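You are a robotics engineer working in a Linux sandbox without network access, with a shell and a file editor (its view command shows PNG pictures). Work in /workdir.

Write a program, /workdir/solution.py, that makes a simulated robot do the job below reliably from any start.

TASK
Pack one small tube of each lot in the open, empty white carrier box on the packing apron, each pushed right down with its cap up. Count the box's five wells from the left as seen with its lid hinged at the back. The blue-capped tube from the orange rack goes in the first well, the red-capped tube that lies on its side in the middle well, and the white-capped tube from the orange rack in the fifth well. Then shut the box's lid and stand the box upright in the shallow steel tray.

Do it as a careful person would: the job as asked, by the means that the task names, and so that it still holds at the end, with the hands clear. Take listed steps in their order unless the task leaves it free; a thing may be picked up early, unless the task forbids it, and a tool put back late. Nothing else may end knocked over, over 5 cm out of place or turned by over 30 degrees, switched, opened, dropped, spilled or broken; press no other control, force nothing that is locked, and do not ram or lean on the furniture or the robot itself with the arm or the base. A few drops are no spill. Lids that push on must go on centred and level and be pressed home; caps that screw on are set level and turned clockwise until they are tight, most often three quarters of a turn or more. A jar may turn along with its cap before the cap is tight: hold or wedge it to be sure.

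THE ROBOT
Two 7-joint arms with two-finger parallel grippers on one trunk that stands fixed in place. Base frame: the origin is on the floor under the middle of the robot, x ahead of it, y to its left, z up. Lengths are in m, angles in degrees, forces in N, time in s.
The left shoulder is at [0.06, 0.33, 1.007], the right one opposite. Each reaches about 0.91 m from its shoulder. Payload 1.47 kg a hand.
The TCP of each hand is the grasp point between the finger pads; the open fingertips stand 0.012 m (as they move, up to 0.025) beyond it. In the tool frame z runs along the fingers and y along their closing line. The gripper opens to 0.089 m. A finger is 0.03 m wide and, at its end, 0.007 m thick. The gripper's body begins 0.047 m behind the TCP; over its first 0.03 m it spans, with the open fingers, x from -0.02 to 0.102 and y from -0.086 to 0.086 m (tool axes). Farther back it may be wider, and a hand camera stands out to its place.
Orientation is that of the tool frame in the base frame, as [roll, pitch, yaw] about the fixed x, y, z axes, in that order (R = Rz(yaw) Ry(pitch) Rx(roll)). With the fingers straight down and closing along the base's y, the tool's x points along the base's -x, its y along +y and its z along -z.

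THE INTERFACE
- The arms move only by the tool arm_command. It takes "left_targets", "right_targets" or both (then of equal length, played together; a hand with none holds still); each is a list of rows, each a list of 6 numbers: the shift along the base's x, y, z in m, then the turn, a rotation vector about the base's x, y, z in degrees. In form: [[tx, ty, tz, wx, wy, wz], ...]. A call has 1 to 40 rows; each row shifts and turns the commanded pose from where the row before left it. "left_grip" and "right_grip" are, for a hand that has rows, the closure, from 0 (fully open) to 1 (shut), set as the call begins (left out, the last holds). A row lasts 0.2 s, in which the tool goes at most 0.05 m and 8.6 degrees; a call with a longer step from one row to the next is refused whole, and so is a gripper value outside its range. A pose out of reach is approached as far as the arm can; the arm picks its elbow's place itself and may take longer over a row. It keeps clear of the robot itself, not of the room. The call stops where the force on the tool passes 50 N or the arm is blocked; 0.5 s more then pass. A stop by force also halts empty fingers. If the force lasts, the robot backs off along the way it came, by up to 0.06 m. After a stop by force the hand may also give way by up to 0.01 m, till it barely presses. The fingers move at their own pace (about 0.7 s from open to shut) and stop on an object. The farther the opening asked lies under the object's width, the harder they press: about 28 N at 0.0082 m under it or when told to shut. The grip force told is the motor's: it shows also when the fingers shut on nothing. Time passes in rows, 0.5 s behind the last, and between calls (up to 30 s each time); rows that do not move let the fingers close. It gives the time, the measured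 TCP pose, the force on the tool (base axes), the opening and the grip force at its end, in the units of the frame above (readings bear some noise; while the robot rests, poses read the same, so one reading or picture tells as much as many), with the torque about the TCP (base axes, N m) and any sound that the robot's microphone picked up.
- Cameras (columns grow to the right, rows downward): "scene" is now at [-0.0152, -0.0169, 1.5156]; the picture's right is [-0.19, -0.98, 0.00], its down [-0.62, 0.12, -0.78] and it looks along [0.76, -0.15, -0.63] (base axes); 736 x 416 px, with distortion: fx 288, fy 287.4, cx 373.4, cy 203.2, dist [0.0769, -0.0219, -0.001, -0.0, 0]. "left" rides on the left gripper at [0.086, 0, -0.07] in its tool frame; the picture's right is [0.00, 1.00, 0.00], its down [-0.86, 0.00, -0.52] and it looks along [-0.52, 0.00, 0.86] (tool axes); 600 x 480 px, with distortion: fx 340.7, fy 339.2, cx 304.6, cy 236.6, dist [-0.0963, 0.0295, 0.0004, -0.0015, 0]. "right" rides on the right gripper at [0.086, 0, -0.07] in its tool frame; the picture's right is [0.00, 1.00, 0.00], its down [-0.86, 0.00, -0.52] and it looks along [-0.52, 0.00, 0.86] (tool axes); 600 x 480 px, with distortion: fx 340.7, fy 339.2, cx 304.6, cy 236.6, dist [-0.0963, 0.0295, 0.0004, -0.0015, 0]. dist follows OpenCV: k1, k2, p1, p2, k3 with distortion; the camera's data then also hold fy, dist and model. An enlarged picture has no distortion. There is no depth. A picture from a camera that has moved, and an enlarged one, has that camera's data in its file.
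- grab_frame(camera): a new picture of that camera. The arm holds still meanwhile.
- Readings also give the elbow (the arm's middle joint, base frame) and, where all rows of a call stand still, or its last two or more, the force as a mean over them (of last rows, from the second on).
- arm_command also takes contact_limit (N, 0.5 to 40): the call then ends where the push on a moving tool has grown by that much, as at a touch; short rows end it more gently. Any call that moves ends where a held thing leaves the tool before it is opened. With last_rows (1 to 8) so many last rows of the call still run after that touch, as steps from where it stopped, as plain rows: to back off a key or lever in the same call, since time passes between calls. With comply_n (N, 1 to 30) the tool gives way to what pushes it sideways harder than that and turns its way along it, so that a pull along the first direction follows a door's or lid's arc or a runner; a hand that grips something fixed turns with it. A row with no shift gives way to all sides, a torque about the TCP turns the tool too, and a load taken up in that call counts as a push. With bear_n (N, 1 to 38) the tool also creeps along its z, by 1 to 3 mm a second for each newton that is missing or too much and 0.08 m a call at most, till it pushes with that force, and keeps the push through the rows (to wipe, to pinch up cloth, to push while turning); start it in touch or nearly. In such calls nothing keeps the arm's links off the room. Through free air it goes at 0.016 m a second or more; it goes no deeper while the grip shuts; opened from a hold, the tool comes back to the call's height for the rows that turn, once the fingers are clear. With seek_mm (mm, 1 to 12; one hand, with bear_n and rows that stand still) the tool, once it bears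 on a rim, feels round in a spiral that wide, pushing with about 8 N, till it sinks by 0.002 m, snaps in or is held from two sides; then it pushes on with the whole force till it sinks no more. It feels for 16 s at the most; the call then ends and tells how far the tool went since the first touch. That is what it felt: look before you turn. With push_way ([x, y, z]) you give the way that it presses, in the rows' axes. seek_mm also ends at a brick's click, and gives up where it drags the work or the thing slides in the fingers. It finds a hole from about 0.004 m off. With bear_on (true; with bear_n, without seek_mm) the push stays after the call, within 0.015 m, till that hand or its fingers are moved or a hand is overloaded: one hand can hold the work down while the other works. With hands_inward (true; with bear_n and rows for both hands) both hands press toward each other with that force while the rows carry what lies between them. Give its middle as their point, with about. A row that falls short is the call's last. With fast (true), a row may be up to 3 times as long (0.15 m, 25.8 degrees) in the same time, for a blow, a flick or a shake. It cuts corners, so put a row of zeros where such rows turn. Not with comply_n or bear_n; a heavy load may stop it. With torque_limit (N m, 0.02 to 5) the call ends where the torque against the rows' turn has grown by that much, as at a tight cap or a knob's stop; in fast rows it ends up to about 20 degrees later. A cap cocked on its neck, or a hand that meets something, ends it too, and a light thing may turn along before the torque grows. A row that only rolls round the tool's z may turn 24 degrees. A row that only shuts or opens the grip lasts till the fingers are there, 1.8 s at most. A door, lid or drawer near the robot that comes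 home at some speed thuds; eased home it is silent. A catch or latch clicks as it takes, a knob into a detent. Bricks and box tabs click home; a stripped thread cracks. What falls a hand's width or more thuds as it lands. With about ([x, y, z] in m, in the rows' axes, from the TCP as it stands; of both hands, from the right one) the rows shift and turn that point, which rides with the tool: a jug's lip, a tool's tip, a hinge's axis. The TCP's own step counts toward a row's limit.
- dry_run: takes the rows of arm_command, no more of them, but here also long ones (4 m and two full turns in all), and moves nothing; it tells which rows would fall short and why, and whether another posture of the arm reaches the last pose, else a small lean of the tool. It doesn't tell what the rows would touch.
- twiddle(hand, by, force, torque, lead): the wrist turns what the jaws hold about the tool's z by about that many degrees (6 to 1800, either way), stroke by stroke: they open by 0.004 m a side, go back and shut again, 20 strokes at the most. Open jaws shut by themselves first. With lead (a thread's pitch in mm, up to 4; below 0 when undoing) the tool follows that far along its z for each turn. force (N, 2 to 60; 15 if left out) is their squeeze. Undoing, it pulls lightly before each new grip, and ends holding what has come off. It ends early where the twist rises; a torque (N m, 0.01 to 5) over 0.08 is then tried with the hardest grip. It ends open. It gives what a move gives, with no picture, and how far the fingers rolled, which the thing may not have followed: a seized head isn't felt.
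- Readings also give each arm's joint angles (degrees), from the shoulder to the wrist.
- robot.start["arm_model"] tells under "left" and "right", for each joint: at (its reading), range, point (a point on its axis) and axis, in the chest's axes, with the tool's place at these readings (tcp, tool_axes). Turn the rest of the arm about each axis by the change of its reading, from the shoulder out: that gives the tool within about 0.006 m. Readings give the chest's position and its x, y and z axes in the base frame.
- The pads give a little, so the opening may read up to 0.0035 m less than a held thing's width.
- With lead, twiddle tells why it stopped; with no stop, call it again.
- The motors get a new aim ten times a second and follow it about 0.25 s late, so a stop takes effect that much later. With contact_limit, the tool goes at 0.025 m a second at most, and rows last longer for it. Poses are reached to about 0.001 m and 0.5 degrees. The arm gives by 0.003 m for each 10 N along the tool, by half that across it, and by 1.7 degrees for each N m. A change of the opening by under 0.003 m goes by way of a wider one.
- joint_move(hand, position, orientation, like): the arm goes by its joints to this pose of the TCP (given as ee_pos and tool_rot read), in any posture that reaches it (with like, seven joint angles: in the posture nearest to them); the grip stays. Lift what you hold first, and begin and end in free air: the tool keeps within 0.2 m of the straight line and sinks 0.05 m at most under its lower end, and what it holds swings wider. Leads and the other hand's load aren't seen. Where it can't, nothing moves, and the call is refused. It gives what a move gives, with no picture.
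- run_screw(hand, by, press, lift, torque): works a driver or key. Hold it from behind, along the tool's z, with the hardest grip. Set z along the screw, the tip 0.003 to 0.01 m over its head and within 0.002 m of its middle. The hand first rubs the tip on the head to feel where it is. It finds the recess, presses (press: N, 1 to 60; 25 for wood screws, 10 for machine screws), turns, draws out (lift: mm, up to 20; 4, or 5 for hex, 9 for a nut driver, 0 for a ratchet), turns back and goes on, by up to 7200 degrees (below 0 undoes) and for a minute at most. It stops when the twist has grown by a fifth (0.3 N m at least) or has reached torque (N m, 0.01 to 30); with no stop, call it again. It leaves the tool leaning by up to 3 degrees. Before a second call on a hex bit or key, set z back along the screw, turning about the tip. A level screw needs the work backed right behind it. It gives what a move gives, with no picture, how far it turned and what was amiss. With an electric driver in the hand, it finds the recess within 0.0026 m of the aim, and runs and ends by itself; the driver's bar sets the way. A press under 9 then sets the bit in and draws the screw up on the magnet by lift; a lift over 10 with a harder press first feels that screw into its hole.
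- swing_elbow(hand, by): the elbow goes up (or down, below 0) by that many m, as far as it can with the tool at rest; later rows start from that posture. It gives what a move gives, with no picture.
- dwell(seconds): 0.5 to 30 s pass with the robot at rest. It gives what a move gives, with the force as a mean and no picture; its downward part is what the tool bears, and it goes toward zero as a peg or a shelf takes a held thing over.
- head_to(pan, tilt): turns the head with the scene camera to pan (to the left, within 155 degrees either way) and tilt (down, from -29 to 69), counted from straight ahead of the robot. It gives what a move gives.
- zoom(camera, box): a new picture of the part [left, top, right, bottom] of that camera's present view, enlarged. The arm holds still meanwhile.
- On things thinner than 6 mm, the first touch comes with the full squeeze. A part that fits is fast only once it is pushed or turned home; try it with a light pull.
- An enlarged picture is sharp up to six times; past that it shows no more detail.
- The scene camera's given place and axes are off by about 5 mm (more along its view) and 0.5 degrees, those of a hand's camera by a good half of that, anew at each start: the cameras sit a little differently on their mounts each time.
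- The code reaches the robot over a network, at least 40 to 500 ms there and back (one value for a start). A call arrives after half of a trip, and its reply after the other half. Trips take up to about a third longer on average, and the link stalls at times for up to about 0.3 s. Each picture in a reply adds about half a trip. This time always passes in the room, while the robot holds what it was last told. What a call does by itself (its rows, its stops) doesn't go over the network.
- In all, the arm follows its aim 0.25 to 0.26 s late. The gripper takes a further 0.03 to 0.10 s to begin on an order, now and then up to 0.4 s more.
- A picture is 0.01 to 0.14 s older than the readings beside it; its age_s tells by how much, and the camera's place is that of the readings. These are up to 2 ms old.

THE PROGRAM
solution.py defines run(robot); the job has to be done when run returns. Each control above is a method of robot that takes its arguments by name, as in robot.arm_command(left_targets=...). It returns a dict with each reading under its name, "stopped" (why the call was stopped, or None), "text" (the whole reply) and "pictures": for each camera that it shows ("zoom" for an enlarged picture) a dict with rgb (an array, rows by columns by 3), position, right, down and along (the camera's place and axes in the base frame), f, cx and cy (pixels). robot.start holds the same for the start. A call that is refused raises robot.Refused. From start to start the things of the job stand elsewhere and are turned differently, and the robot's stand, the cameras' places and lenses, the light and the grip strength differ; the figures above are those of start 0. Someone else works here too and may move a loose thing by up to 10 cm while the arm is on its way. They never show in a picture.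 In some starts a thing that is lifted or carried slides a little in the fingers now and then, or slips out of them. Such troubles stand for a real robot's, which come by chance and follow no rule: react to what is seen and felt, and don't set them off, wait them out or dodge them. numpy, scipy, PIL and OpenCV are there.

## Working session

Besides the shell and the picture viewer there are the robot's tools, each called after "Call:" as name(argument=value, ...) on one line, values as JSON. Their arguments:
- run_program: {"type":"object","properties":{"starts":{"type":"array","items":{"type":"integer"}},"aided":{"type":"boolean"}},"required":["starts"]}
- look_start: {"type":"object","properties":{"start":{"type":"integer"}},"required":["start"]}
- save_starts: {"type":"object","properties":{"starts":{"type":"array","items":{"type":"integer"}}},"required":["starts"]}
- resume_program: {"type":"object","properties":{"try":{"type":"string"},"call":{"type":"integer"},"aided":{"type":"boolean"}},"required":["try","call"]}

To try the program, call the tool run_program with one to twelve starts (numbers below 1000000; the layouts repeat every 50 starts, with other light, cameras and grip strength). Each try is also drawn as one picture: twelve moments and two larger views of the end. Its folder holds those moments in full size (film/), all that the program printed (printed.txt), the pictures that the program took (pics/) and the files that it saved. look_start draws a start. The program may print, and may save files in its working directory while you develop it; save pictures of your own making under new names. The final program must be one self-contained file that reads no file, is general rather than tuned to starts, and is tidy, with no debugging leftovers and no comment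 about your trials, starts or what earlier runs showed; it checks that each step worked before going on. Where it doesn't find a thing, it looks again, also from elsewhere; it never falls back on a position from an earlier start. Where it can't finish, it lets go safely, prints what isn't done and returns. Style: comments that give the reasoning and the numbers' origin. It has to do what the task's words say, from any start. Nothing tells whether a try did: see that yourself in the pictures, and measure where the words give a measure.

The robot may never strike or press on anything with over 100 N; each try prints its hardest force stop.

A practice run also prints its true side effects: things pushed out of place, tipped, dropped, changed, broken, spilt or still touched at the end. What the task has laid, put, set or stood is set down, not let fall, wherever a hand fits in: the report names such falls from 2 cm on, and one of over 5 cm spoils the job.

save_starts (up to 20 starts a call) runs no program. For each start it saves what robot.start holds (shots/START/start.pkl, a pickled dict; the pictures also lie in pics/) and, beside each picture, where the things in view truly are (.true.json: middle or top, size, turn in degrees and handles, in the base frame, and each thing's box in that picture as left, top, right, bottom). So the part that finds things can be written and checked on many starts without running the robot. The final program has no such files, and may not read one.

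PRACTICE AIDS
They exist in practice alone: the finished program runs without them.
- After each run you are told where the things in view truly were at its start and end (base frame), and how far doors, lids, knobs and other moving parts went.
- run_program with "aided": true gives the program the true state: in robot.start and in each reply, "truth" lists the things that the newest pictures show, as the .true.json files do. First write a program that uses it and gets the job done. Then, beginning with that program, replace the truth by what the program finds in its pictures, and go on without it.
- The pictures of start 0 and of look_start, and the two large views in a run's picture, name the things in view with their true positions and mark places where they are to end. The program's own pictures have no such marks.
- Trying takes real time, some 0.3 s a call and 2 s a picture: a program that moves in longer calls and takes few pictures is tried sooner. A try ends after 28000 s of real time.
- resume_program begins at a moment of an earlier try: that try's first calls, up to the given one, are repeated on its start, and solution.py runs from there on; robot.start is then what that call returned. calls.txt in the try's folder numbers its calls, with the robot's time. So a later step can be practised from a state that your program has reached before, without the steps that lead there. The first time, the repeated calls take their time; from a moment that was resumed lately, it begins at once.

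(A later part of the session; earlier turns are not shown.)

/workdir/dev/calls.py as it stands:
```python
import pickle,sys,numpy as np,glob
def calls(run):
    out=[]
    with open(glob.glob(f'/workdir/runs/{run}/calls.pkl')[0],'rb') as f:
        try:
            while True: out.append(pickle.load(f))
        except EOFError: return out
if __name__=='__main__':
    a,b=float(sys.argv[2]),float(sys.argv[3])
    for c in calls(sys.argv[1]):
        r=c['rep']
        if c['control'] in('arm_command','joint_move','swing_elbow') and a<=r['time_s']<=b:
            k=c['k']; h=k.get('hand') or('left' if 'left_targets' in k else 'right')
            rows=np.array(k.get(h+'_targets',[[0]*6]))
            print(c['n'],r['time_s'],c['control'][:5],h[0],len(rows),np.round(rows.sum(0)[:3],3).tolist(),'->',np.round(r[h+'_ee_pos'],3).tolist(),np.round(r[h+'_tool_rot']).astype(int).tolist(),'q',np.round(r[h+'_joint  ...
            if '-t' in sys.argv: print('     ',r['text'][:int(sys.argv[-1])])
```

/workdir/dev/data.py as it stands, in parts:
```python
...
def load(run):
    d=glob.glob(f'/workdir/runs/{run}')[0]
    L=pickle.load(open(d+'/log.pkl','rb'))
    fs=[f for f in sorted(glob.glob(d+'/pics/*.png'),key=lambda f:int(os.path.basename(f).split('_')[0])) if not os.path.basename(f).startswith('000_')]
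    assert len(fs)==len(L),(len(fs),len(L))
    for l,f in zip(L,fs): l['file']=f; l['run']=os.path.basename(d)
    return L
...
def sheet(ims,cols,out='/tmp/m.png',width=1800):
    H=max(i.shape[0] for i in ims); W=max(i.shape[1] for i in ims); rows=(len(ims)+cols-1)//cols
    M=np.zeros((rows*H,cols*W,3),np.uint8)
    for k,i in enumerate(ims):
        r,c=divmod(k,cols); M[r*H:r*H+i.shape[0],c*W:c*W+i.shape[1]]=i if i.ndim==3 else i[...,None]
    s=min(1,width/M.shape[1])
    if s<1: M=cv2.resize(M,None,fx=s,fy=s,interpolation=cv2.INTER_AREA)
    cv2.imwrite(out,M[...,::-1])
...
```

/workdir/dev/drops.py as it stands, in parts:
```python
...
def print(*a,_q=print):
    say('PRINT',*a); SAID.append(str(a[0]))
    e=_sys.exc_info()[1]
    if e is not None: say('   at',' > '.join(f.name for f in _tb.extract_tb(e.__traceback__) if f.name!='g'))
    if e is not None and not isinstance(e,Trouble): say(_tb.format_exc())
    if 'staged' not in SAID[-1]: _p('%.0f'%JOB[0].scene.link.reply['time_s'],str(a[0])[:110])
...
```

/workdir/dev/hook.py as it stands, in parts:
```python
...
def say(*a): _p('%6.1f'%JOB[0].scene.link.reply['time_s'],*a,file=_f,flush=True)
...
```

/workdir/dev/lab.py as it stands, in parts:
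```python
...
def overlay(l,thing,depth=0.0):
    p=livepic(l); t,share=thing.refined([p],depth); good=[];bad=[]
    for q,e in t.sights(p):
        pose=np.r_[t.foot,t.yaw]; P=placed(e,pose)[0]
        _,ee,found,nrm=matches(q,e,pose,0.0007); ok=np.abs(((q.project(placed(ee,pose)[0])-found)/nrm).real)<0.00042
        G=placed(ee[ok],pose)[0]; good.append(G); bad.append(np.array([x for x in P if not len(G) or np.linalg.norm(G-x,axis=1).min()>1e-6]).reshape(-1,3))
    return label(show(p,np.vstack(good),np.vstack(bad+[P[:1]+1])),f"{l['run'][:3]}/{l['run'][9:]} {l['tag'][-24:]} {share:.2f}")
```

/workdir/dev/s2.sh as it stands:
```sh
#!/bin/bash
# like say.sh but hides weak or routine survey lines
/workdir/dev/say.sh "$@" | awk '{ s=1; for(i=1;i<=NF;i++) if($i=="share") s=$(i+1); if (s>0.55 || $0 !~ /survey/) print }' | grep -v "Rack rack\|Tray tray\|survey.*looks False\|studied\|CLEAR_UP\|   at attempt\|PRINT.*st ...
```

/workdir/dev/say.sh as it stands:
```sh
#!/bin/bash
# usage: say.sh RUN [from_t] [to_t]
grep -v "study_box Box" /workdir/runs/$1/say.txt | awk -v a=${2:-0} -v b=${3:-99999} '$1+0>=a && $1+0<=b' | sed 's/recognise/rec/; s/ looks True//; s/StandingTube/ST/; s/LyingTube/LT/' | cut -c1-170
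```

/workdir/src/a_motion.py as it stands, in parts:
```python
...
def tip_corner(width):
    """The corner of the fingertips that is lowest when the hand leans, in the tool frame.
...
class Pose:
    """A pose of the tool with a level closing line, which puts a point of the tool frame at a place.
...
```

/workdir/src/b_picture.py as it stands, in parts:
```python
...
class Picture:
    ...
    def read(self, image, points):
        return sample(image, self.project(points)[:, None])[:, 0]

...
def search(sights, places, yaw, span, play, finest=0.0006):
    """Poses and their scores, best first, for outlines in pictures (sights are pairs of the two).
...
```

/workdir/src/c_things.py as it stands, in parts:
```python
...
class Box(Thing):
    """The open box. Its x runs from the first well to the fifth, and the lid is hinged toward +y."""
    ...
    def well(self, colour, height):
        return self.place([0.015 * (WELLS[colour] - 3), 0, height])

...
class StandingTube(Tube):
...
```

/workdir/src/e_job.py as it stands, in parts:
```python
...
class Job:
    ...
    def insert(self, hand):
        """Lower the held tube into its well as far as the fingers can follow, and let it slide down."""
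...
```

```bash
cd /workdir; python3 - <<'E'
import glob,re,numpy as np
rows=[]
for f in sorted(glob.glob('runs/02[2-9]*/say.txt')):
    S=open(f).read().split('\n'); table=None
    for i,l in enumerate(S):
        m=re.search(r'table (\d\.\d+)',l)
        if m: table=float(m[1])
        if ' PRESS ' in l:
            j=i+1; sh=[]; z=[]
            while j<len(S) and ('press' in S[j] or 'REPOS' in S[j] or 'touch' in S[j]) and ' PRESS ' not in S[j]:
                m=re.search(r'press/recognise StandingTube.*share (\d\.\d+) looks (\w+)',S[j])
                if m: sh.append(float(m[1])*(m[2]=='True'))
                m=re.search(r'touch \w+ (\w+) z (\d\.\d+)',S[j])
                if m: z.append(round(1000*(float(m[2])-table),1))
                j+=1
            rows.append((f[5:-8],l.split()[-1],sh,z))
for c in('blue','red','white'):
    r=[x for x in rows if x[1]==c]; s=np.sort([max(x[2]) for x in r if x[2]]); print(c,len(r),'shares',s[:8],np.median(s)); z=np.sort([x[3][-1] for x in r if x[3]]); print('  z',z[:4],np.median(z),z[-4:])
for x in rows:
    if len(x[3])!=1 or len(x[2])!=1: print(x)
E
python3 -c "
exec(open('/workdir/src/a_motion.py').read()); print(Pose([0,0,0.049],0,35,tip_corner(0.)).tcp)"
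```

```text
blue 44 shares [0.86 0.89 0.89 0.89 0.91 0.93 0.93 0.93] 0.98
  z [76.9 76.9 77.  77. ] 77.3 [77.7 77.7 77.8 77.8]
red 43 shares [0.   0.64 0.64 0.82 0.82 0.82 0.84 0.84] 0.91
  z [77.  77.  77.  77.1] 77.35 [77.7 77.7 77.7 77.7]
white 41 shares [0.5  0.6  0.69 0.81 0.9  0.91 0.91 0.91] 0.95
  z [76.7 76.8 76.9 77. ] 77.3 [77.6 77.8 77.8 77.9]
('026_start62', 'white', [0.5, 0.34, 0.5], [])
('029_start64', 'white', [0.6], [])
('029_start65', 'red', [0.0, 0.0, 0.0], [])
[-1.62690354e-03  2.97082657e-18  7.74751610e-02]
```

```bash
cd /workdir; dev/s2.sh 029_start65 1895 1970; echo; dev/s2.sh 029_start68 1035 1200; echo; dev/s2.sh 029_start69 1310 1490
```

```text
1898.1 DROPPED ShutBox [[0.633, -0.204, 0.833]]
1914.9    #285 survey/rec ShutBox box [0.632, -0.221, 0.82] -18 share 1.00 n1 err [-0.48  0.36] -179.4 tilt 0 z 0.845
1923.8 STAND_IN_TRAY
1926.8 MOVE box
1931.6    #287 stand_in_tray/move/confirm/rec ShutBox box [0.632, -0.221, 0.82] -18 share 0.59 n1 err [0.06 0.09] -179.4 tilt 0 z 0.845
1931.6 PRINT Trouble: the box is not seen where it should be
1947.0    #292 survey/rec ShutBox box [0.632, -0.221, 0.82] -18 share 1.00 n1 err [-0.35  0.42] -179.4 tilt 0 z 0.845
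1955.7 STAND_IN_TRAY
1958.8 MOVE box
1962.7    #294 stand_in_tray/move/confirm/rec ShutBox box [0.632, -0.221, 0.82] -18 share 0.59 n1 err [0.24 0.22] -179.4 tilt 0 z 0.845
1962.7 PRINT Trouble: the box is not seen where it should be
1962.7 PRINT Not done {'blue': 0, 'red': 0, 'white': 0, 'Box': 0, 'ShutBox': 0}

1036.2    took right red opening 0.0124 yaw 91 lean 60 twist 63
1036.2 INSERT right
1040.9 DROPPED red [[0.628, -0.022, 0.85], [0.617, 0.021, 0.837]]
1058.7    #159 survey/rec Box box [0.633, 0.1, 0.82] -90 share 0.97 n1 err [ 0.22 -0.37] -0.2 tilt 0 z 0.845
1058.7    #160 survey/rec LT red [0.638, 0.009, 0.82] 115 share 0.97 n1 err [-0.97  1.59] -71.7 tilt 88 z 0.826
1058.7    #162 survey/rec ST white [0.757, -0.107, 0.823] 0 share 0.90 n1 err [-0.24  0.77] 90.0 tilt 0 z 0.846
1093.0 MOVE box
1121.0    #168 stage/move/confirm/rec Box box [0.635, 0.1, 0.82] -91 share 0.53 n1 err [1.78 0.39] -0.8 tilt 0 z 0.845
1121.0 PRINT Trouble: the box is not seen where it should be
1134.5    #173 survey/rec Box box [0.633, 0.1, 0.82] -90 share 0.95 n1 err [ 0.01 -0.05] 0.1 tilt 0 z 0.845
1134.5    #174 survey/rec LT red [0.638, 0.009, 0.82] 115 share 0.94 n1 err [-1.13  1.72] -71.7 tilt 88 z 0.826
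1134.5    #176 survey/rec ST white [0.757, -0.107, 0.823] 0 share 0.93 n1 err [-0.21  0.8 ] 90.0 tilt 0 z 0.846
1169.6 MOVE box
1198.4    #182 stage/move/confirm/rec Box box [0.637, 0.1, 0.82] -90 share 0.57 n1 err [ 3.58 -0.01] 0.2 tilt 0 z 0.845
1198.4 PRINT Trouble: the box is not seen where it should be
1198.4 PRINT Not done {'blue': 0, 'red': 0, 'white': 3, 'Box': 0, 'ShutBox': 1}

1313.9 DROPPED white [[0.571, -0.042, 0.88], [0.571, -0.042, 0.833]]
1329.0    #206 survey/rec Box box [0.581, 0.05, 0.82] -90 share 1.00 n1 err [-0.13 -1.48] 0.4 tilt 0 z 0.845
1329.0    #214 survey/rec ST white [0.57, -0.041, 0.82] 0 share 0.97 n1 err [ 1.46 -0.92] 127.0 tilt 0 z 0.843
1394.0 PICK white
1398.1    #220 pick/confirm/rec ST white [0.57, -0.041, 0.82] 0 share 0.84 n1 err [ 0.81 -0.54] 127.0 tilt 0 z 0.843
1401.0    #221 pick/confirm/rec ST white [0.577, -0.048, 0.82] 0 share 0.16 n1 err [ 7.93 -7.78] 127.0 tilt 0 z 0.843
1401.0 PRINT Trouble: the white tube is not seen where it should be
1415.7    #226 survey/rec Box box [0.581, 0.051, 0.82] -90 share 1.00 n1 err [-0.48 -0.47] 0.3 tilt 0 z 0.845
1415.7    #234 survey/rec ST white [0.568, -0.041, 0.82] 0 share 1.00 n1 err [-0.69 -0.67] 127.0 tilt 0 z 0.843
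1480.0 PICK white
1484.4    #240 pick/confirm/rec ST white [0.57, -0.041, 0.82] 0 share 0.86 n1 err [ 0.63 -0.79] 127.0 tilt 0 z 0.843
1487.1    #241 pick/confirm/rec ST white [0.577, -0.048, 0.82] 0 share 0.12 n1 err [ 7.87 -7.99] 127.0 tilt 0 z 0.843
1487.1 PRINT Trouble: the white tube is not seen where it should be
1487.1 PRINT Not done {'blue': 0, 'red': 0, 'white': 1, 'Box': 0, 'ShutBox': 1}
```

```bash
cd /workdir; cat dev/lab.py; cat dev/data.py; grep -n "press/recognise StandingTube.*share 0.6" runs/02[2-9]*/say.txt | cut -c1-200
```

```text
import sys,time; sys.path.insert(0,'/workdir/dev')
from data import *
import os
for _f in sorted(glob.glob('/workdir/src/[a-c]_*.py')): exec(compile(open(_f).read(),_f,'exec'))
np.set_printoptions(precision=2,suppress=True,linewidth=200)
START=pickle.load(open("/workdir/shots/0/start.pkl","rb")); EXTRA={k:START[k] for k in("arm_model","chest position")}
class FL:
    reply=None
MOUNTS=pickle.load(open('/workdir/p/mounts.pkl','rb')) if os.path.exists('/workdir/p/mounts.pkl') else {}
_B={}
def bias(r,n):
    if (r,n) not in _B:
        d=[]
        for l in load(r):
            if l['hand']==n:
                k=FL(); k.reply=dict(l['rep'],pictures=dict(left=0,right=0),**{k:v for k,v in EXTRA.items() if k not in l["rep"]}); d.append(l['cam']['position']-Hand(k,n).place(CAMERA))
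        _B[r,n]=np.median(d,0)
    return _B[r,n]
_S={}
def steel(r,n):
    if (r,n) not in _S: _S[r,n]=np.log(np.median(data([l for l in load(r) if l['hand']==n][0])['rgb'][100:300,100:500].reshape(-1,3),0)+12)
    return _S[r,n]
def hands(l,cal=True):
    k=FL(); k.reply=dict(l['rep'],pictures=dict(left=0,right=0),**{k:v for k,v in EXTRA.items() if k not in l["rep"]}); H={n:Hand(k,n) for n in('left','right')}
    for n in H: H[n].offsets=[bias(l['run'],n)]; H[n].steel=steel(l['run'],n)
    if cal:
        for n in H: H[n].mount=MOUNTS.get((l['run'],n),np.zeros(6)).copy()
    return H
def pic(l,cal=True):
    H=hands(l,cal); return Picture(data(l),H[l['hand']],H.values())
def tpose(l,name):
    t=l['T'][name]; return np.r_[t['centre'][:2],0.82,t['yaw']]
NAMES={'blue':'small tube','red':'red-capped old-lot tube','white':'racked small tube'}
def show(p,*sets,mask=True):
    im=np.ascontiguousarray(p.lens['rgb']).copy()
    if mask: im[p.clear==0]=(im[p.clear==0]*0.7+[0,0,70]).astype(np.uint8)
    for pts,col in zip(sets,[(0,255,0),(255,0,255),(0,255,255),(255,255,0)]):
        for z in (p.project(pts) if pts.dtype.kind!='c' else pts).ravel():
            if abs(z)<5000: cv2.circle(im,(int(z.real*16),int(z.imag*16)),20,col,-1,cv2.LINE_AA,4)
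    return im
def pick(pat,tag):
    import re
    return [l for r in runs(pat) for l in load(r) if re.fullmatch(tag,l['tag'])]
def world(edges,pose):
    P,T=placed(edges,pose); return np.column_stack([P,T,edges[:,6]])
def livepic(l):
    H=hands(l,False)
    for n in H: H[n].mount=l['mount'][n]
    return Picture(data(l),H[l['hand']],H.values())
def overlay(l,thing,depth=0.0):
    p=livepic(l); t,share=thing.refined([p],depth); good=[];bad=[]
    for q,e in t.sights(p):
        pose=np.r_[t.foot,t.yaw]; P=placed(e,pose)[0]
        _,ee,found,nrm=matches(q,e,pose,0.0007); ok=np.abs(((q.project(placed(ee,pose)[0])-found)/nrm).real)<0.00042
        G=placed(ee[ok],pose)[0]; good.append(G); bad.append(np.array([x for x in P if not len(G) or np.linalg.norm(G-x,axis=1).min()>1e-6]).reshape(-1,3))
    return label(show(p,np.vstack(good),np.vstack(bad+[P[:1]+1])),f"{l['run'][:3]}/{l['run'][9:]} {l['tag'][-24:]} {share:.2f}")
import pickle,glob,cv2,numpy as np,os,sys
sys.path.insert(0,'/workdir')
def load(run):
    d=glob.glob(f'/workdir/runs/{run}')[0]
    L=pickle.load(open(d+'/log.pkl','rb'))
    fs=[f for f in sorted(glob.glob(d+'/pics/*.png'),key=lambda f:int(os.path.basename(f).split('_')[0])) if not os.path.basename(f).startswith('000_')]
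    assert len(fs)==len(L),(len(fs),len(L))
    for l,f in zip(L,fs): l['file']=f; l['run']=os.path.basename(d)
    return L
def data(l):
    return dict(l['cam'],rgb=cv2.imread(l['file'])[...,::-1])
def runs(pat): return sorted(os.path.basename(d) for d in glob.glob('/workdir/runs/'+pat) if os.path.exists(d+'/log.pkl'))
def sheet(ims,cols,out='/tmp/m.png',width=1800):
    H=max(i.shape[0] for i in ims); W=max(i.shape[1] for i in ims); rows=(len(ims)+cols-1)//cols
    M=np.zeros((rows*H,cols*W,3),np.uint8)
    for k,i in enumerate(ims):
        r,c=divmod(k,cols); M[r*H:r*H+i.shape[0],c*W:c*W+i.shape[1]]=i if i.ndim==3 else i[...,None]
    s=min(1,width/M.shape[1])
    if s<1: M=cv2.resize(M,None,fx=s,fy=s,interpolation=cv2.INTER_AREA)
    cv2.imwrite(out,M[...,::-1])
def label(im,t):
    im=np.ascontiguousarray(im).copy(); cv2.putText(im,t,(4,20),0,0.65,(0,255,0),2); return im
if __name__=='__main__':
    import re
    ims=[label(data(l)['rgb'],l['run'][:3]+'/'+l['run'][9:]+' '+l['tag']+' '+os.path.basename(l['file'])[:3]) for r in runs(sys.argv[1]) for l in load(r) if re.fullmatch(sys.argv[2],l['tag'])]
    a=int(sys.argv[4]) if len(sys.argv)>4 else 0; n=int(sys.argv[5]) if len(sys.argv)>5 else 16
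    print(len(ims)); sheet(ims[a:a+n],int(sys.argv[3]))
runs/029_start64/say.txt:371:1494.0    #214 press/recognise StandingTube white [0.64, -0.098, 0.822] 0 share 0.60 looks True n1 err [ 42.66 -41.92] 152.0 tilt 88 z 0.826
runs/029_start65/say.txt:340:1309.1    #206 press/recognise StandingTube red [0.634, -0.04, 0.822] 0 share 0.64 looks True n1 err [-0.42  0.31] 39.0 tilt 0 z 0.845
runs/029_start66/say.txt:247: 856.3    #160 press/recognise StandingTube red [0.581, 0.001, 0.822] 0 share 0.64 looks True n1 err [-0.31  1.08] 45.0 tilt 0 z 0.845
runs/029_start66/say.txt:354:1244.0    #224 press/recognise StandingTube white [0.582, -0.219, 0.822] 0 share 0.69 looks True n1 err [-0.22  0.24] -171.0 tilt 0 z 0.845
```

```bash
cd /workdir; cat > /tmp/a.py <<'E'
exec(open('/workdir/dev/lab.py').read())
ims=[]
def T(l,n): t=l['T'][n]; return np.r_[t['centre'][:2],l['table']],t['yaw']
for r,k,kind,name in(('029_start65',287,ShutBox,'box'),('029_start68',168,Box,'box'),('029_start69',221,StandingTube,'white'),('029_start65',206,StandingTube,'red'),('029_start66',160,StandingTube,'red'),('029_start66',224,StandingTube,'white'),('029_start64',214,StandingTube,'white'),('029_start68',182,Box,'box')):
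    l=load(r)[k]
    if 'press' in l['tag']:
        _,f,y=l['things']['box']; t=kind(Box(f,y,'box').well(name,0.002),0,name)
    else: _,f,y=l['things'][name]; t=kind(f,y,name)
    ims.append(overlay(l,t))
sheet(ims,4,width=2000)
E
python3 /tmp/a.py
```

```text
(no output)
```

View /tmp/m.png

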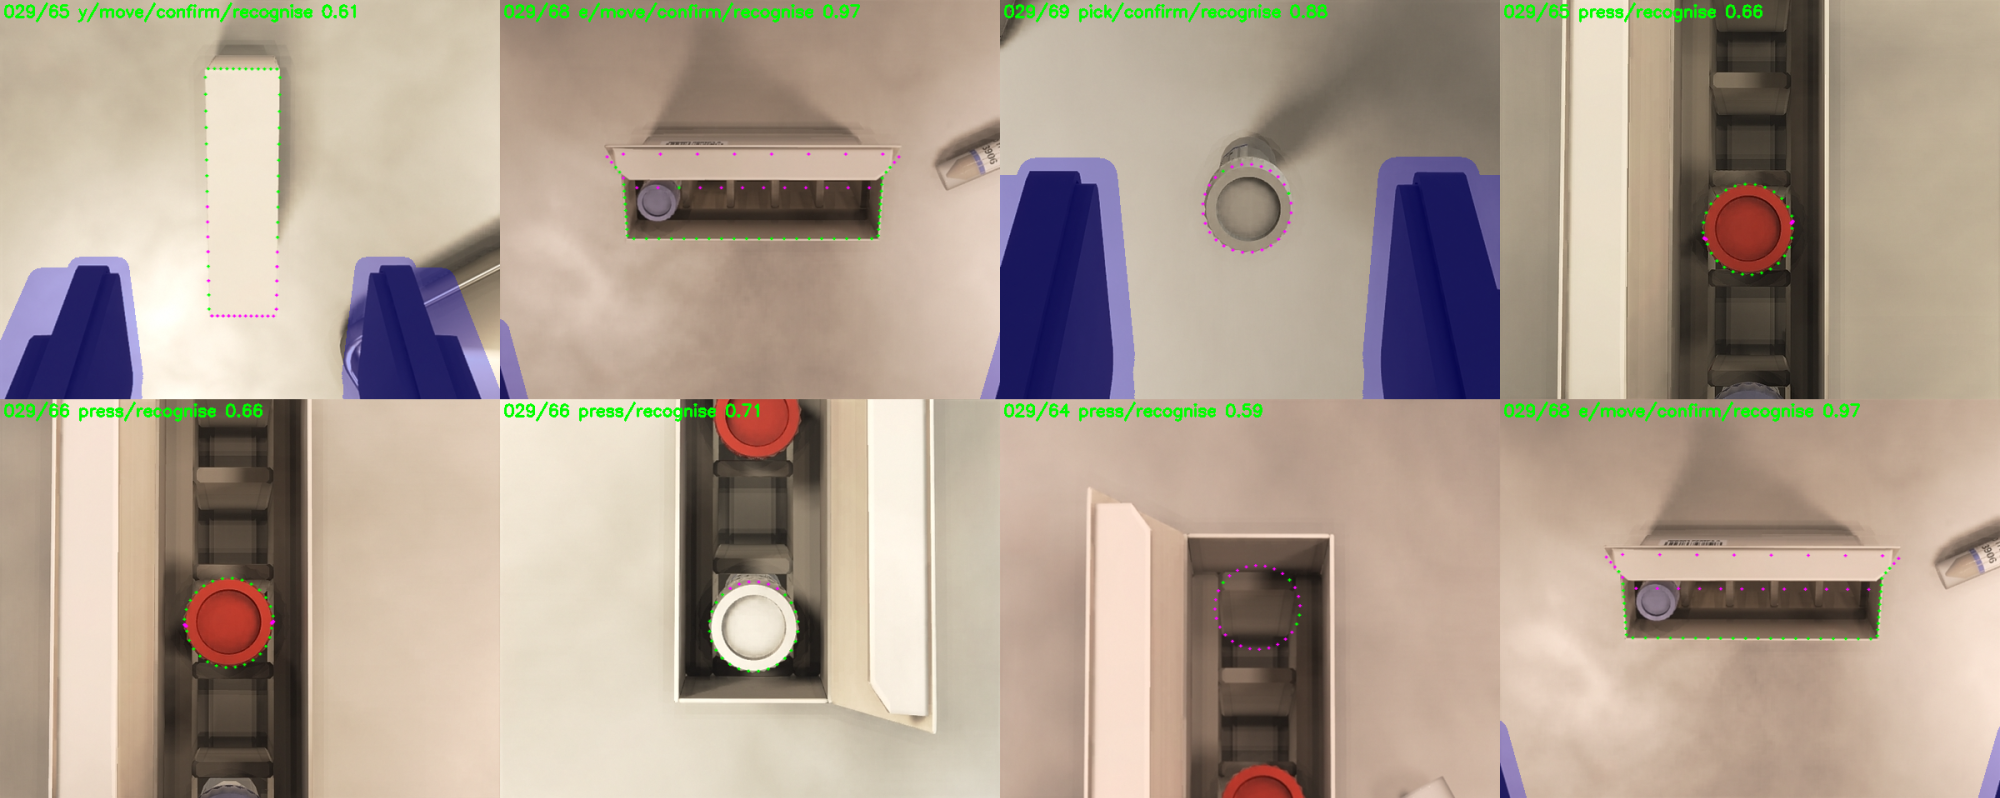

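```bash
cd /workdir; python3 - <<'E'
import glob,re,numpy as np,collections,sys
D=collections.defaultdict(list)
for f in sorted(glob.glob('runs/02[4-9]*/say.txt')):
    for l in open(f):
        m=re.search(r'#(\d+) (\S*confirm)/recognise (\w+) (\w+) .*share (\d\.\d+) looks (\w+) n\d err \[ *(\S+) +(\S+) *\]',l)
        if m: D['/'.join(m[2].split('/')[-2:-1])+' '+m[3]+' '+m[4]].append((float(m[5])*(m[6]=='True'),f[5:8]+'/'+f[14:-8]+'#'+m[1],np.hypot(float(m[7]),float(m[8]))))
for k,v in sorted(D.items()):
    v.sort(); print(f'{k:30s} n={len(v):3d} med {np.median([x[0] for x in v]):.2f} low',' '.join(f'{x[0]:.2f}({x[1]},{x[2]:.0f})' for x in v[:4]))
sys.path.insert(0,'dev'); from calls import calls
last=0
for c in calls('029_start68'):
    t=c['T'].get('box lid')
    if t:
        a=[v for k,v in t.items() if k in('at','value','angle','turned_to','joint')] or t
        if str(a)!=str(last): print(c['rep']['time_s'],str(a)[:150]); last=a
        if c['rep']['time_s']>5 and a is t: break
E
dev/s2.sh 029_start68 400 495
```

```text
insert Box box                 n=133 med 0.99 low 0.64(029/100#201,84) 0.65(029/100#205,84) 0.66(024/14#56,1) 0.68(029/64#152,0)
move Box box                   n=185 med 0.88 low 0.53(029/68#168,2) 0.57(029/68#182,4) 0.68(024/3#39,1) 0.70(024/3#38,1)
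move LyingTube blue            n= 26 med 0.88 low 0.77(029/65#82,1) 0.77(029/68#61,1) 0.78(025/15#44,0) 0.78(029/68#123,0)
move LyingTube red             n= 46 med 0.86 low 0.63(024/14#40,3) 0.70(024/14#39,1) 0.74(029/68#134,1) 0.76(025/18#65,1)
move LyingTube white           n=  8 med 0.88 low 0.82(027/62#91,0) 0.84(025/19#57,0) 0.87(027/62#92,0) 0.87(029/65#268,1)
move ShutBox box               n= 79 med 1.00 low 0.50(024/14#65,1) 0.59(029/65#287,0) 0.59(029/65#294,0) 0.61(024/14#63,2)
move Tray tray                 n= 35 med 0.82 low 0.62(026/63#54,1) 0.65(024/13#79,2) 0.65(029/64#225,1) 0.68(024/14#64,4)
pick LyingTube blue            n= 36 med 0.93 low 0.83(029/68#104,0) 0.86(029/65#131,0) 0.86(029/68#103,1) 0.87(029/65#108,0)
pick LyingTube red             n=104 med 0.90 low 0.77(024/14#42,1) 0.77(029/100#142,1) 0.78(024/14#41,0) 0.78(025/7#55,1)
pick LyingTube white           n= 16 med 0.86 low 0.76(029/66#181,1) 0.79(025/19#59,1) 0.80(027/62#94,0) 0.82(027/62#93,0)
pick StandingTube blue         n= 92 med 0.95 low 0.77(024/14#23,0) 0.89(024/14#24,0) 0.89(025/16#23,0) 0.91(025/15#23,0)
pick StandingTube red          n=  4 med 0.99 low 0.98(029/65#200,1) 0.98(029/66#154,0) 1.00(029/65#199,0) 1.00(029/66#153,1)
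pick StandingTube white        n= 96 med 0.98 low 0.12(029/69#241,11) 0.16(029/69#221,11) 0.81(029/64#157,1) 0.81(029/64#178,1)
press Box box                  n=113 med 1.00 low 0.95(029/65#179,1) 0.97(025/18#92,0) 1.00(024/0#36,0) 1.00(024/0#44,0)
shut_lid Box box               n= 36 med 1.00 low 1.00(024/0#54,0) 1.00(024/10#49,1) 1.00(024/11#63,0) 1.00(024/12#54,1)
stand_in_tray ShutBox box      n= 36 med 1.00 low 0.55(024/14#92,2) 0.61(024/14#119,2) 0.96(024/12#60,0) 0.98(029/64#228,0)
stand_in_tray Tray tray        n= 80 med 0.96 low 0.71(026/51#51,1) 0.79(024/3#76,1) 0.80(025/5#53,2) 0.82(024/12#59,1)
0.9 {'name': 'box lid', 'centre': [0.643, 0.099, 0.883], 'handles': [[0.649, 0.101, 0.89]], 'moves': 'turns', 'axis': [-0.31, 0.95, 0.0], 'pivot': [0.637,
 408.2    #69 survey/rec Box box [0.63, 0.1, 0.82] -90 share 1.00 n1 err [-0.73  0.22] 0.1 tilt 0 z 0.845
 408.2    #72 survey/rec LT blue [0.614, 0.008, 0.82] -148 share 0.96 n1 err [-1.03 -0.24] 84.3 tilt 88 z 0.826
 408.2    #73 survey/rec LT red [0.651, 0.003, 0.82] -97 share 0.89 n1 err [-1.81  0.17] -96.6 tilt 88 z 0.826
 408.2    #75 survey/rec ST white [0.758, -0.107, 0.823] 0 share 0.97 n1 err [1.07 1.04] 90.0 tilt 0 z 0.846
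 471.7 PICK blue
 471.7 LAY_READY blue
 471.7 MOVE blue
 479.2    #81 pick/lay_ready/move/confirm/rec LT blue [0.616, 0.008, 0.82] -148 share 0.81 n1 err [ 0.81 -0.22] 84.0 tilt 88 z 0.826
 488.3    touch left shift z 0.8450 [-0.6, 1.0, -0.2]
 490.6 PRINT Trouble: the left fingers stopped at 0.0000 m, not 0.011 m
```

```bash
cd /workdir; grep "#19[89]\|#20[0-6]" runs/029_start100/say.txt | cut -c1-170; python3 - <<'E'
import sys,numpy as np
sys.path.insert(0,'dev'); from calls import calls
C=calls('029_start68'); last=None
print(C[0]['T']['box lid'].keys())
for c in C:
    t=c['T'].get('box lid'); a=t and t.get('position',t.get('now'))
    if a!=last: print(c['n'],c['rep']['time_s'],a); last=a
for c in C:
    if 478<c['rep']['time_s']<512 and c['control'] in('zoom','grab_frame'): print(c['n'],c['rep']['time_s'],[(c['T'][k]['centre'],c['T'][k]['yaw']) for k in('small tube','red-capped old-lot tube')])
E
python3 dev/calls.py 029_start68 478 492 | cut -c1-150
```

```text
1024.3    #198 pick/confirm/recognise LyingTube red [0.637, -0.081, 0.82] 90 share 0.88 looks True n1 err [0.31 0.24] -89.0 tilt 88 z 0.826
1027.4    #199 pick/confirm/recognise LyingTube red [0.637, -0.081, 0.82] 91 share 0.89 looks True n1 err [-0.08  0.23] -88.3 tilt 88 z 0.826
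1050.2    #201 insert/confirm/recognise Box box [0.667, 0.049, 0.82] -90 share 0.64 looks True n2 err [27.28 79.31] -0.8 tilt 0 z 0.639
1064.5    #205 insert/confirm/recognise Box box [0.667, 0.049, 0.82] -90 share 0.65 looks True n2 err [27.36 78.98] -1.0 tilt 0 z 0.639
dict_keys(['name', 'centre', 'handles', 'moves', 'axis', 'pivot', 'now', 'shut_open'])
1 0.9 120.0
42 83.9 120.4
43 85.0 120.5
45 87.4 125.1
88 169.3 125.2
298 587.8 125.3
301 597.8 125.4
433 835.1 125.5
240 478.0 arm_c l 19 [0.108, -0.456, -0.105] -> [0.608, 0.004, 0.946] [180, 0, -148] q [20, 36, 16, 71, -10, 74, -112] el [0.25, 0.24, 1.21] 
243 484.8 arm_c l 7 [0.002, -0.0, -0.085] -> [0.61, 0.004, 0.862] [180, 0, -148] q [20, 40, 16, 79, -11, 63, -111] el [0.27, 0.24, 1.2] 
244 486.1 arm_c l 3 [-0.0, -0.0, -0.012] -> [0.61, 0.003, 0.849] [180, 0, -148] q [20, 41, 16, 79, -12, 61, -111] el [0.27, 0.24, 1.2] 
245 488.3 arm_c l 8 [0.0, 0.0, -0.008] -> [0.611, 0.004, 0.845] [180, 0, -148] q [20, 41, 16, 80, -12, 61, -111] el [0.27, 0.24, 1.19] stopped in row 
246 489.2 arm_c l 1 [0.0, -0.0, 0.002] -> [0.61, 0.004, 0.846] [180, 0, -148] q [20, 41, 16, 80, -12, 61, -111] el [0.27, 0.24, 1.2] 
247 490.6 arm_c l 1 [0.0, 0.0, 0.0] -> [0.611, 0.004, 0.847] [180, 0, -148] q [20, 41, 16, 80, -12, 61, -110] el [0.27, 0.24, 1.2] 
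248 491.7 arm_c l 1 [0.0, 0.0, 0.0] -> [0.611, 0.004, 0.847] [180, 0, -148] q [20, 41, 16, 80, -12, 61, -110] el [0.27, 0.24, 1.2] Traceback (most recent call last):
  File "<stdin>", line 9, in <module>
KeyError: 'time_s'
```

```bash
cd /workdir; dev/s2.sh 029_start68 490 520; cat > /tmp/a.py <<'E'
exec(open('/workdir/dev/lab.py').read())
L=load('029_start68')
for k in(81,82,83): print(k,L[k]['rep']['time_s'],L[k]['T']['small tube']['centre'],L[k]['T']['small tube']['yaw'])
ims=[]
for r,k,kind,name in(('029_start68',81,LyingTube,'blue'),('029_start100',200,Box,'box'),('029_start100',201,Box,'box'),('026_start63',54,Tray,'tray'),('029_start64',225,Tray,'tray'),('024_start14',65,ShutBox,'box')):
    l=load(r)[k]; _,f,y=l['things'][name]; ims.append(overlay(l,kind(f,y,name)))
sheet(ims,3,width=1500)
E
python3 /tmp/a.py
```

```text
 490.6 PRINT Trouble: the left fingers stopped at 0.0000 m, not 0.011 m
 506.6    #87 survey/rec Box box [0.633, 0.101, 0.82] -89 share 1.00 n1 err [-0.37  0.7 ] 0.5 tilt 0 z 0.845
 506.6    #92 survey/rec LT blue [0.609, 0.105, 0.82] -86 share 0.90 n1 err [-0.31  0.55] 88.4 tilt 88 z 0.826
 506.6    #93 survey/rec LT red [0.653, 0.003, 0.82] -97 share 0.92 n1 err [-0.28 -0.06] -96.6 tilt 88 z 0.826
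 506.6    #95 survey/rec ST white [0.758, -0.107, 0.823] 0 share 0.93 n1 err [1.29 1.1 ] 90.0 tilt 0 z 0.846
81 479.2 [0.615, 0.008, 0.826] 128.0
82 506.6 [0.609, 0.104, 0.826] -174.0
83 506.6 [0.609, 0.104, 0.826] -174.0
```

View /tmp/m.png

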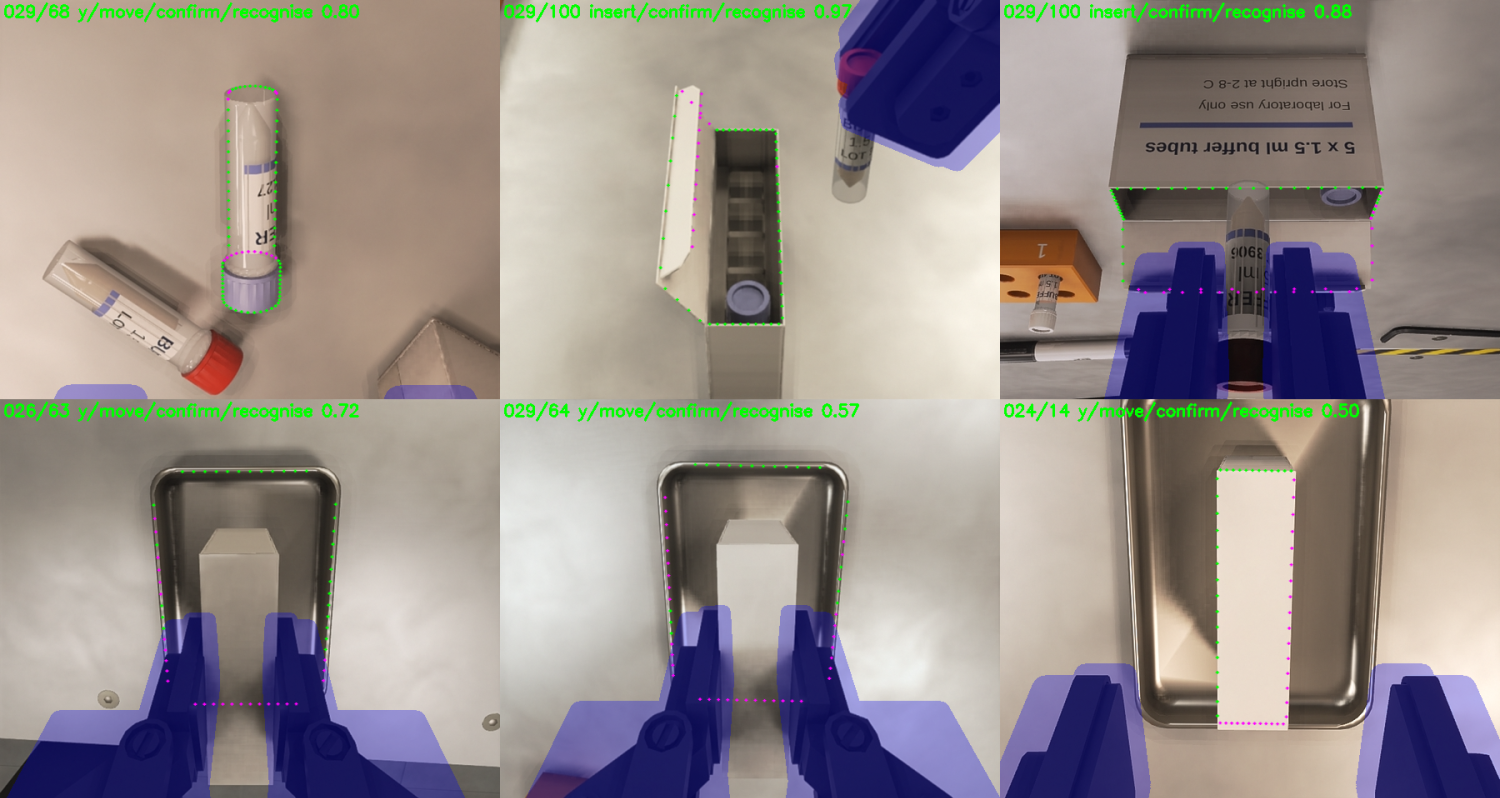

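```bash
cd /workdir; cat dev/edit.py; cat dev/evs.py | head -50
```

```text
def sub(f,a,b):
    s=open(f).read(); assert s.count(a)==1,(f,a,s.count(a)); open(f,'w').write(s.replace(a,b))
def between(f,a,b,new):
    s=open(f).read(); assert s.count(a)==1,(f,a,s.count(a)); i=s.index(a); j=s.index(b,i); open(f,'w').write(s[:i]+new+s[j:])
A,B,C,D,J=['/workdir/src/'+n+'.py' for n in('a_motion','b_picture','c_things','d_eyes','e_job')]
exec(open('/workdir/dev/lab.py').read())
exec(compile(open('/workdir/src/d_eyes.py').read(),'d','exec'))
import itertools
def sets(pat):
    for r in runs(pat):
        L=load(r)
        for key,g in itertools.groupby(enumerate(L),lambda x:(x[1]['tag'],x[1]['hand'])):
            g=list(g)
            if key[0].endswith('study_box'): yield r,[l for _,l in g]
def study(ls,extra,first):
    l=ls[0]; H=hands(l,False); hand=H[l['hand']]
    P=[]
    for l in ls:
        Hl=hands(l,False); d=data(l); A=np.column_stack([d['right'],d['down'],d['along']])
        p=Picture(d,Hl[l['hand']],Hl.values()); p.hand=hand
        p.given_at=p.given_at-A@extra
        P.append(p)
    s=Scene(None,list(H.values())); b=ls[0]['things']['box']; s.things={'box':Box(b[1]+np.r_[rng.normal(0,0.002,2),0],b[2],'box')}
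    s.table=ls[0]['table']
    for h in H.values(): h.calibrated=(h is not hand and not first)
    it=iter(P); s.look=lambda *a:next(it); hand.fly=lambda *a,**k:None; n=[0]
    def reaches(v):
        n[0]+=1; return (n[0]-1)//4<len(P)
    hand.reaches=reaches
    s.study_box(hand)
    return s,hand,s.things['box'].refined(P)[1]
rng=np.random.default_rng(int(sys.argv[2]))
for r,ls in sets(sys.argv[1]):
    first=not np.any([m.any() for m in ls[0]['mount'].values()])
    T=ls[-1]['T']['carrier box']; out=''; m0=None
    for k in range(2):
        extra=np.zeros(3) if k==0 else np.r_[rng.normal(0,0.003,2),rng.choice([-1,1])*rng.uniform(0.009,0.013)-m0[2]]
        t=time.time()
        try:
            s,h,share=study(ls,extra,first)
            if k==0: m0=h.mount.copy()
            out+=f" | m {1000*(h.mount[:3]-extra)} e {1000*(s.things['box'].foot[:2]-T['centre'][:2])} T {1000*(s.table-.82):.1f} s {share:.2f} {time.time()-t:.0f}s"
        except Trouble as e:
            out+=' | '+str(e)
            if k==0: m0=np.zeros(6)
    print(r,ls[0]['hand'][0],len(ls),out,flush=True)
```

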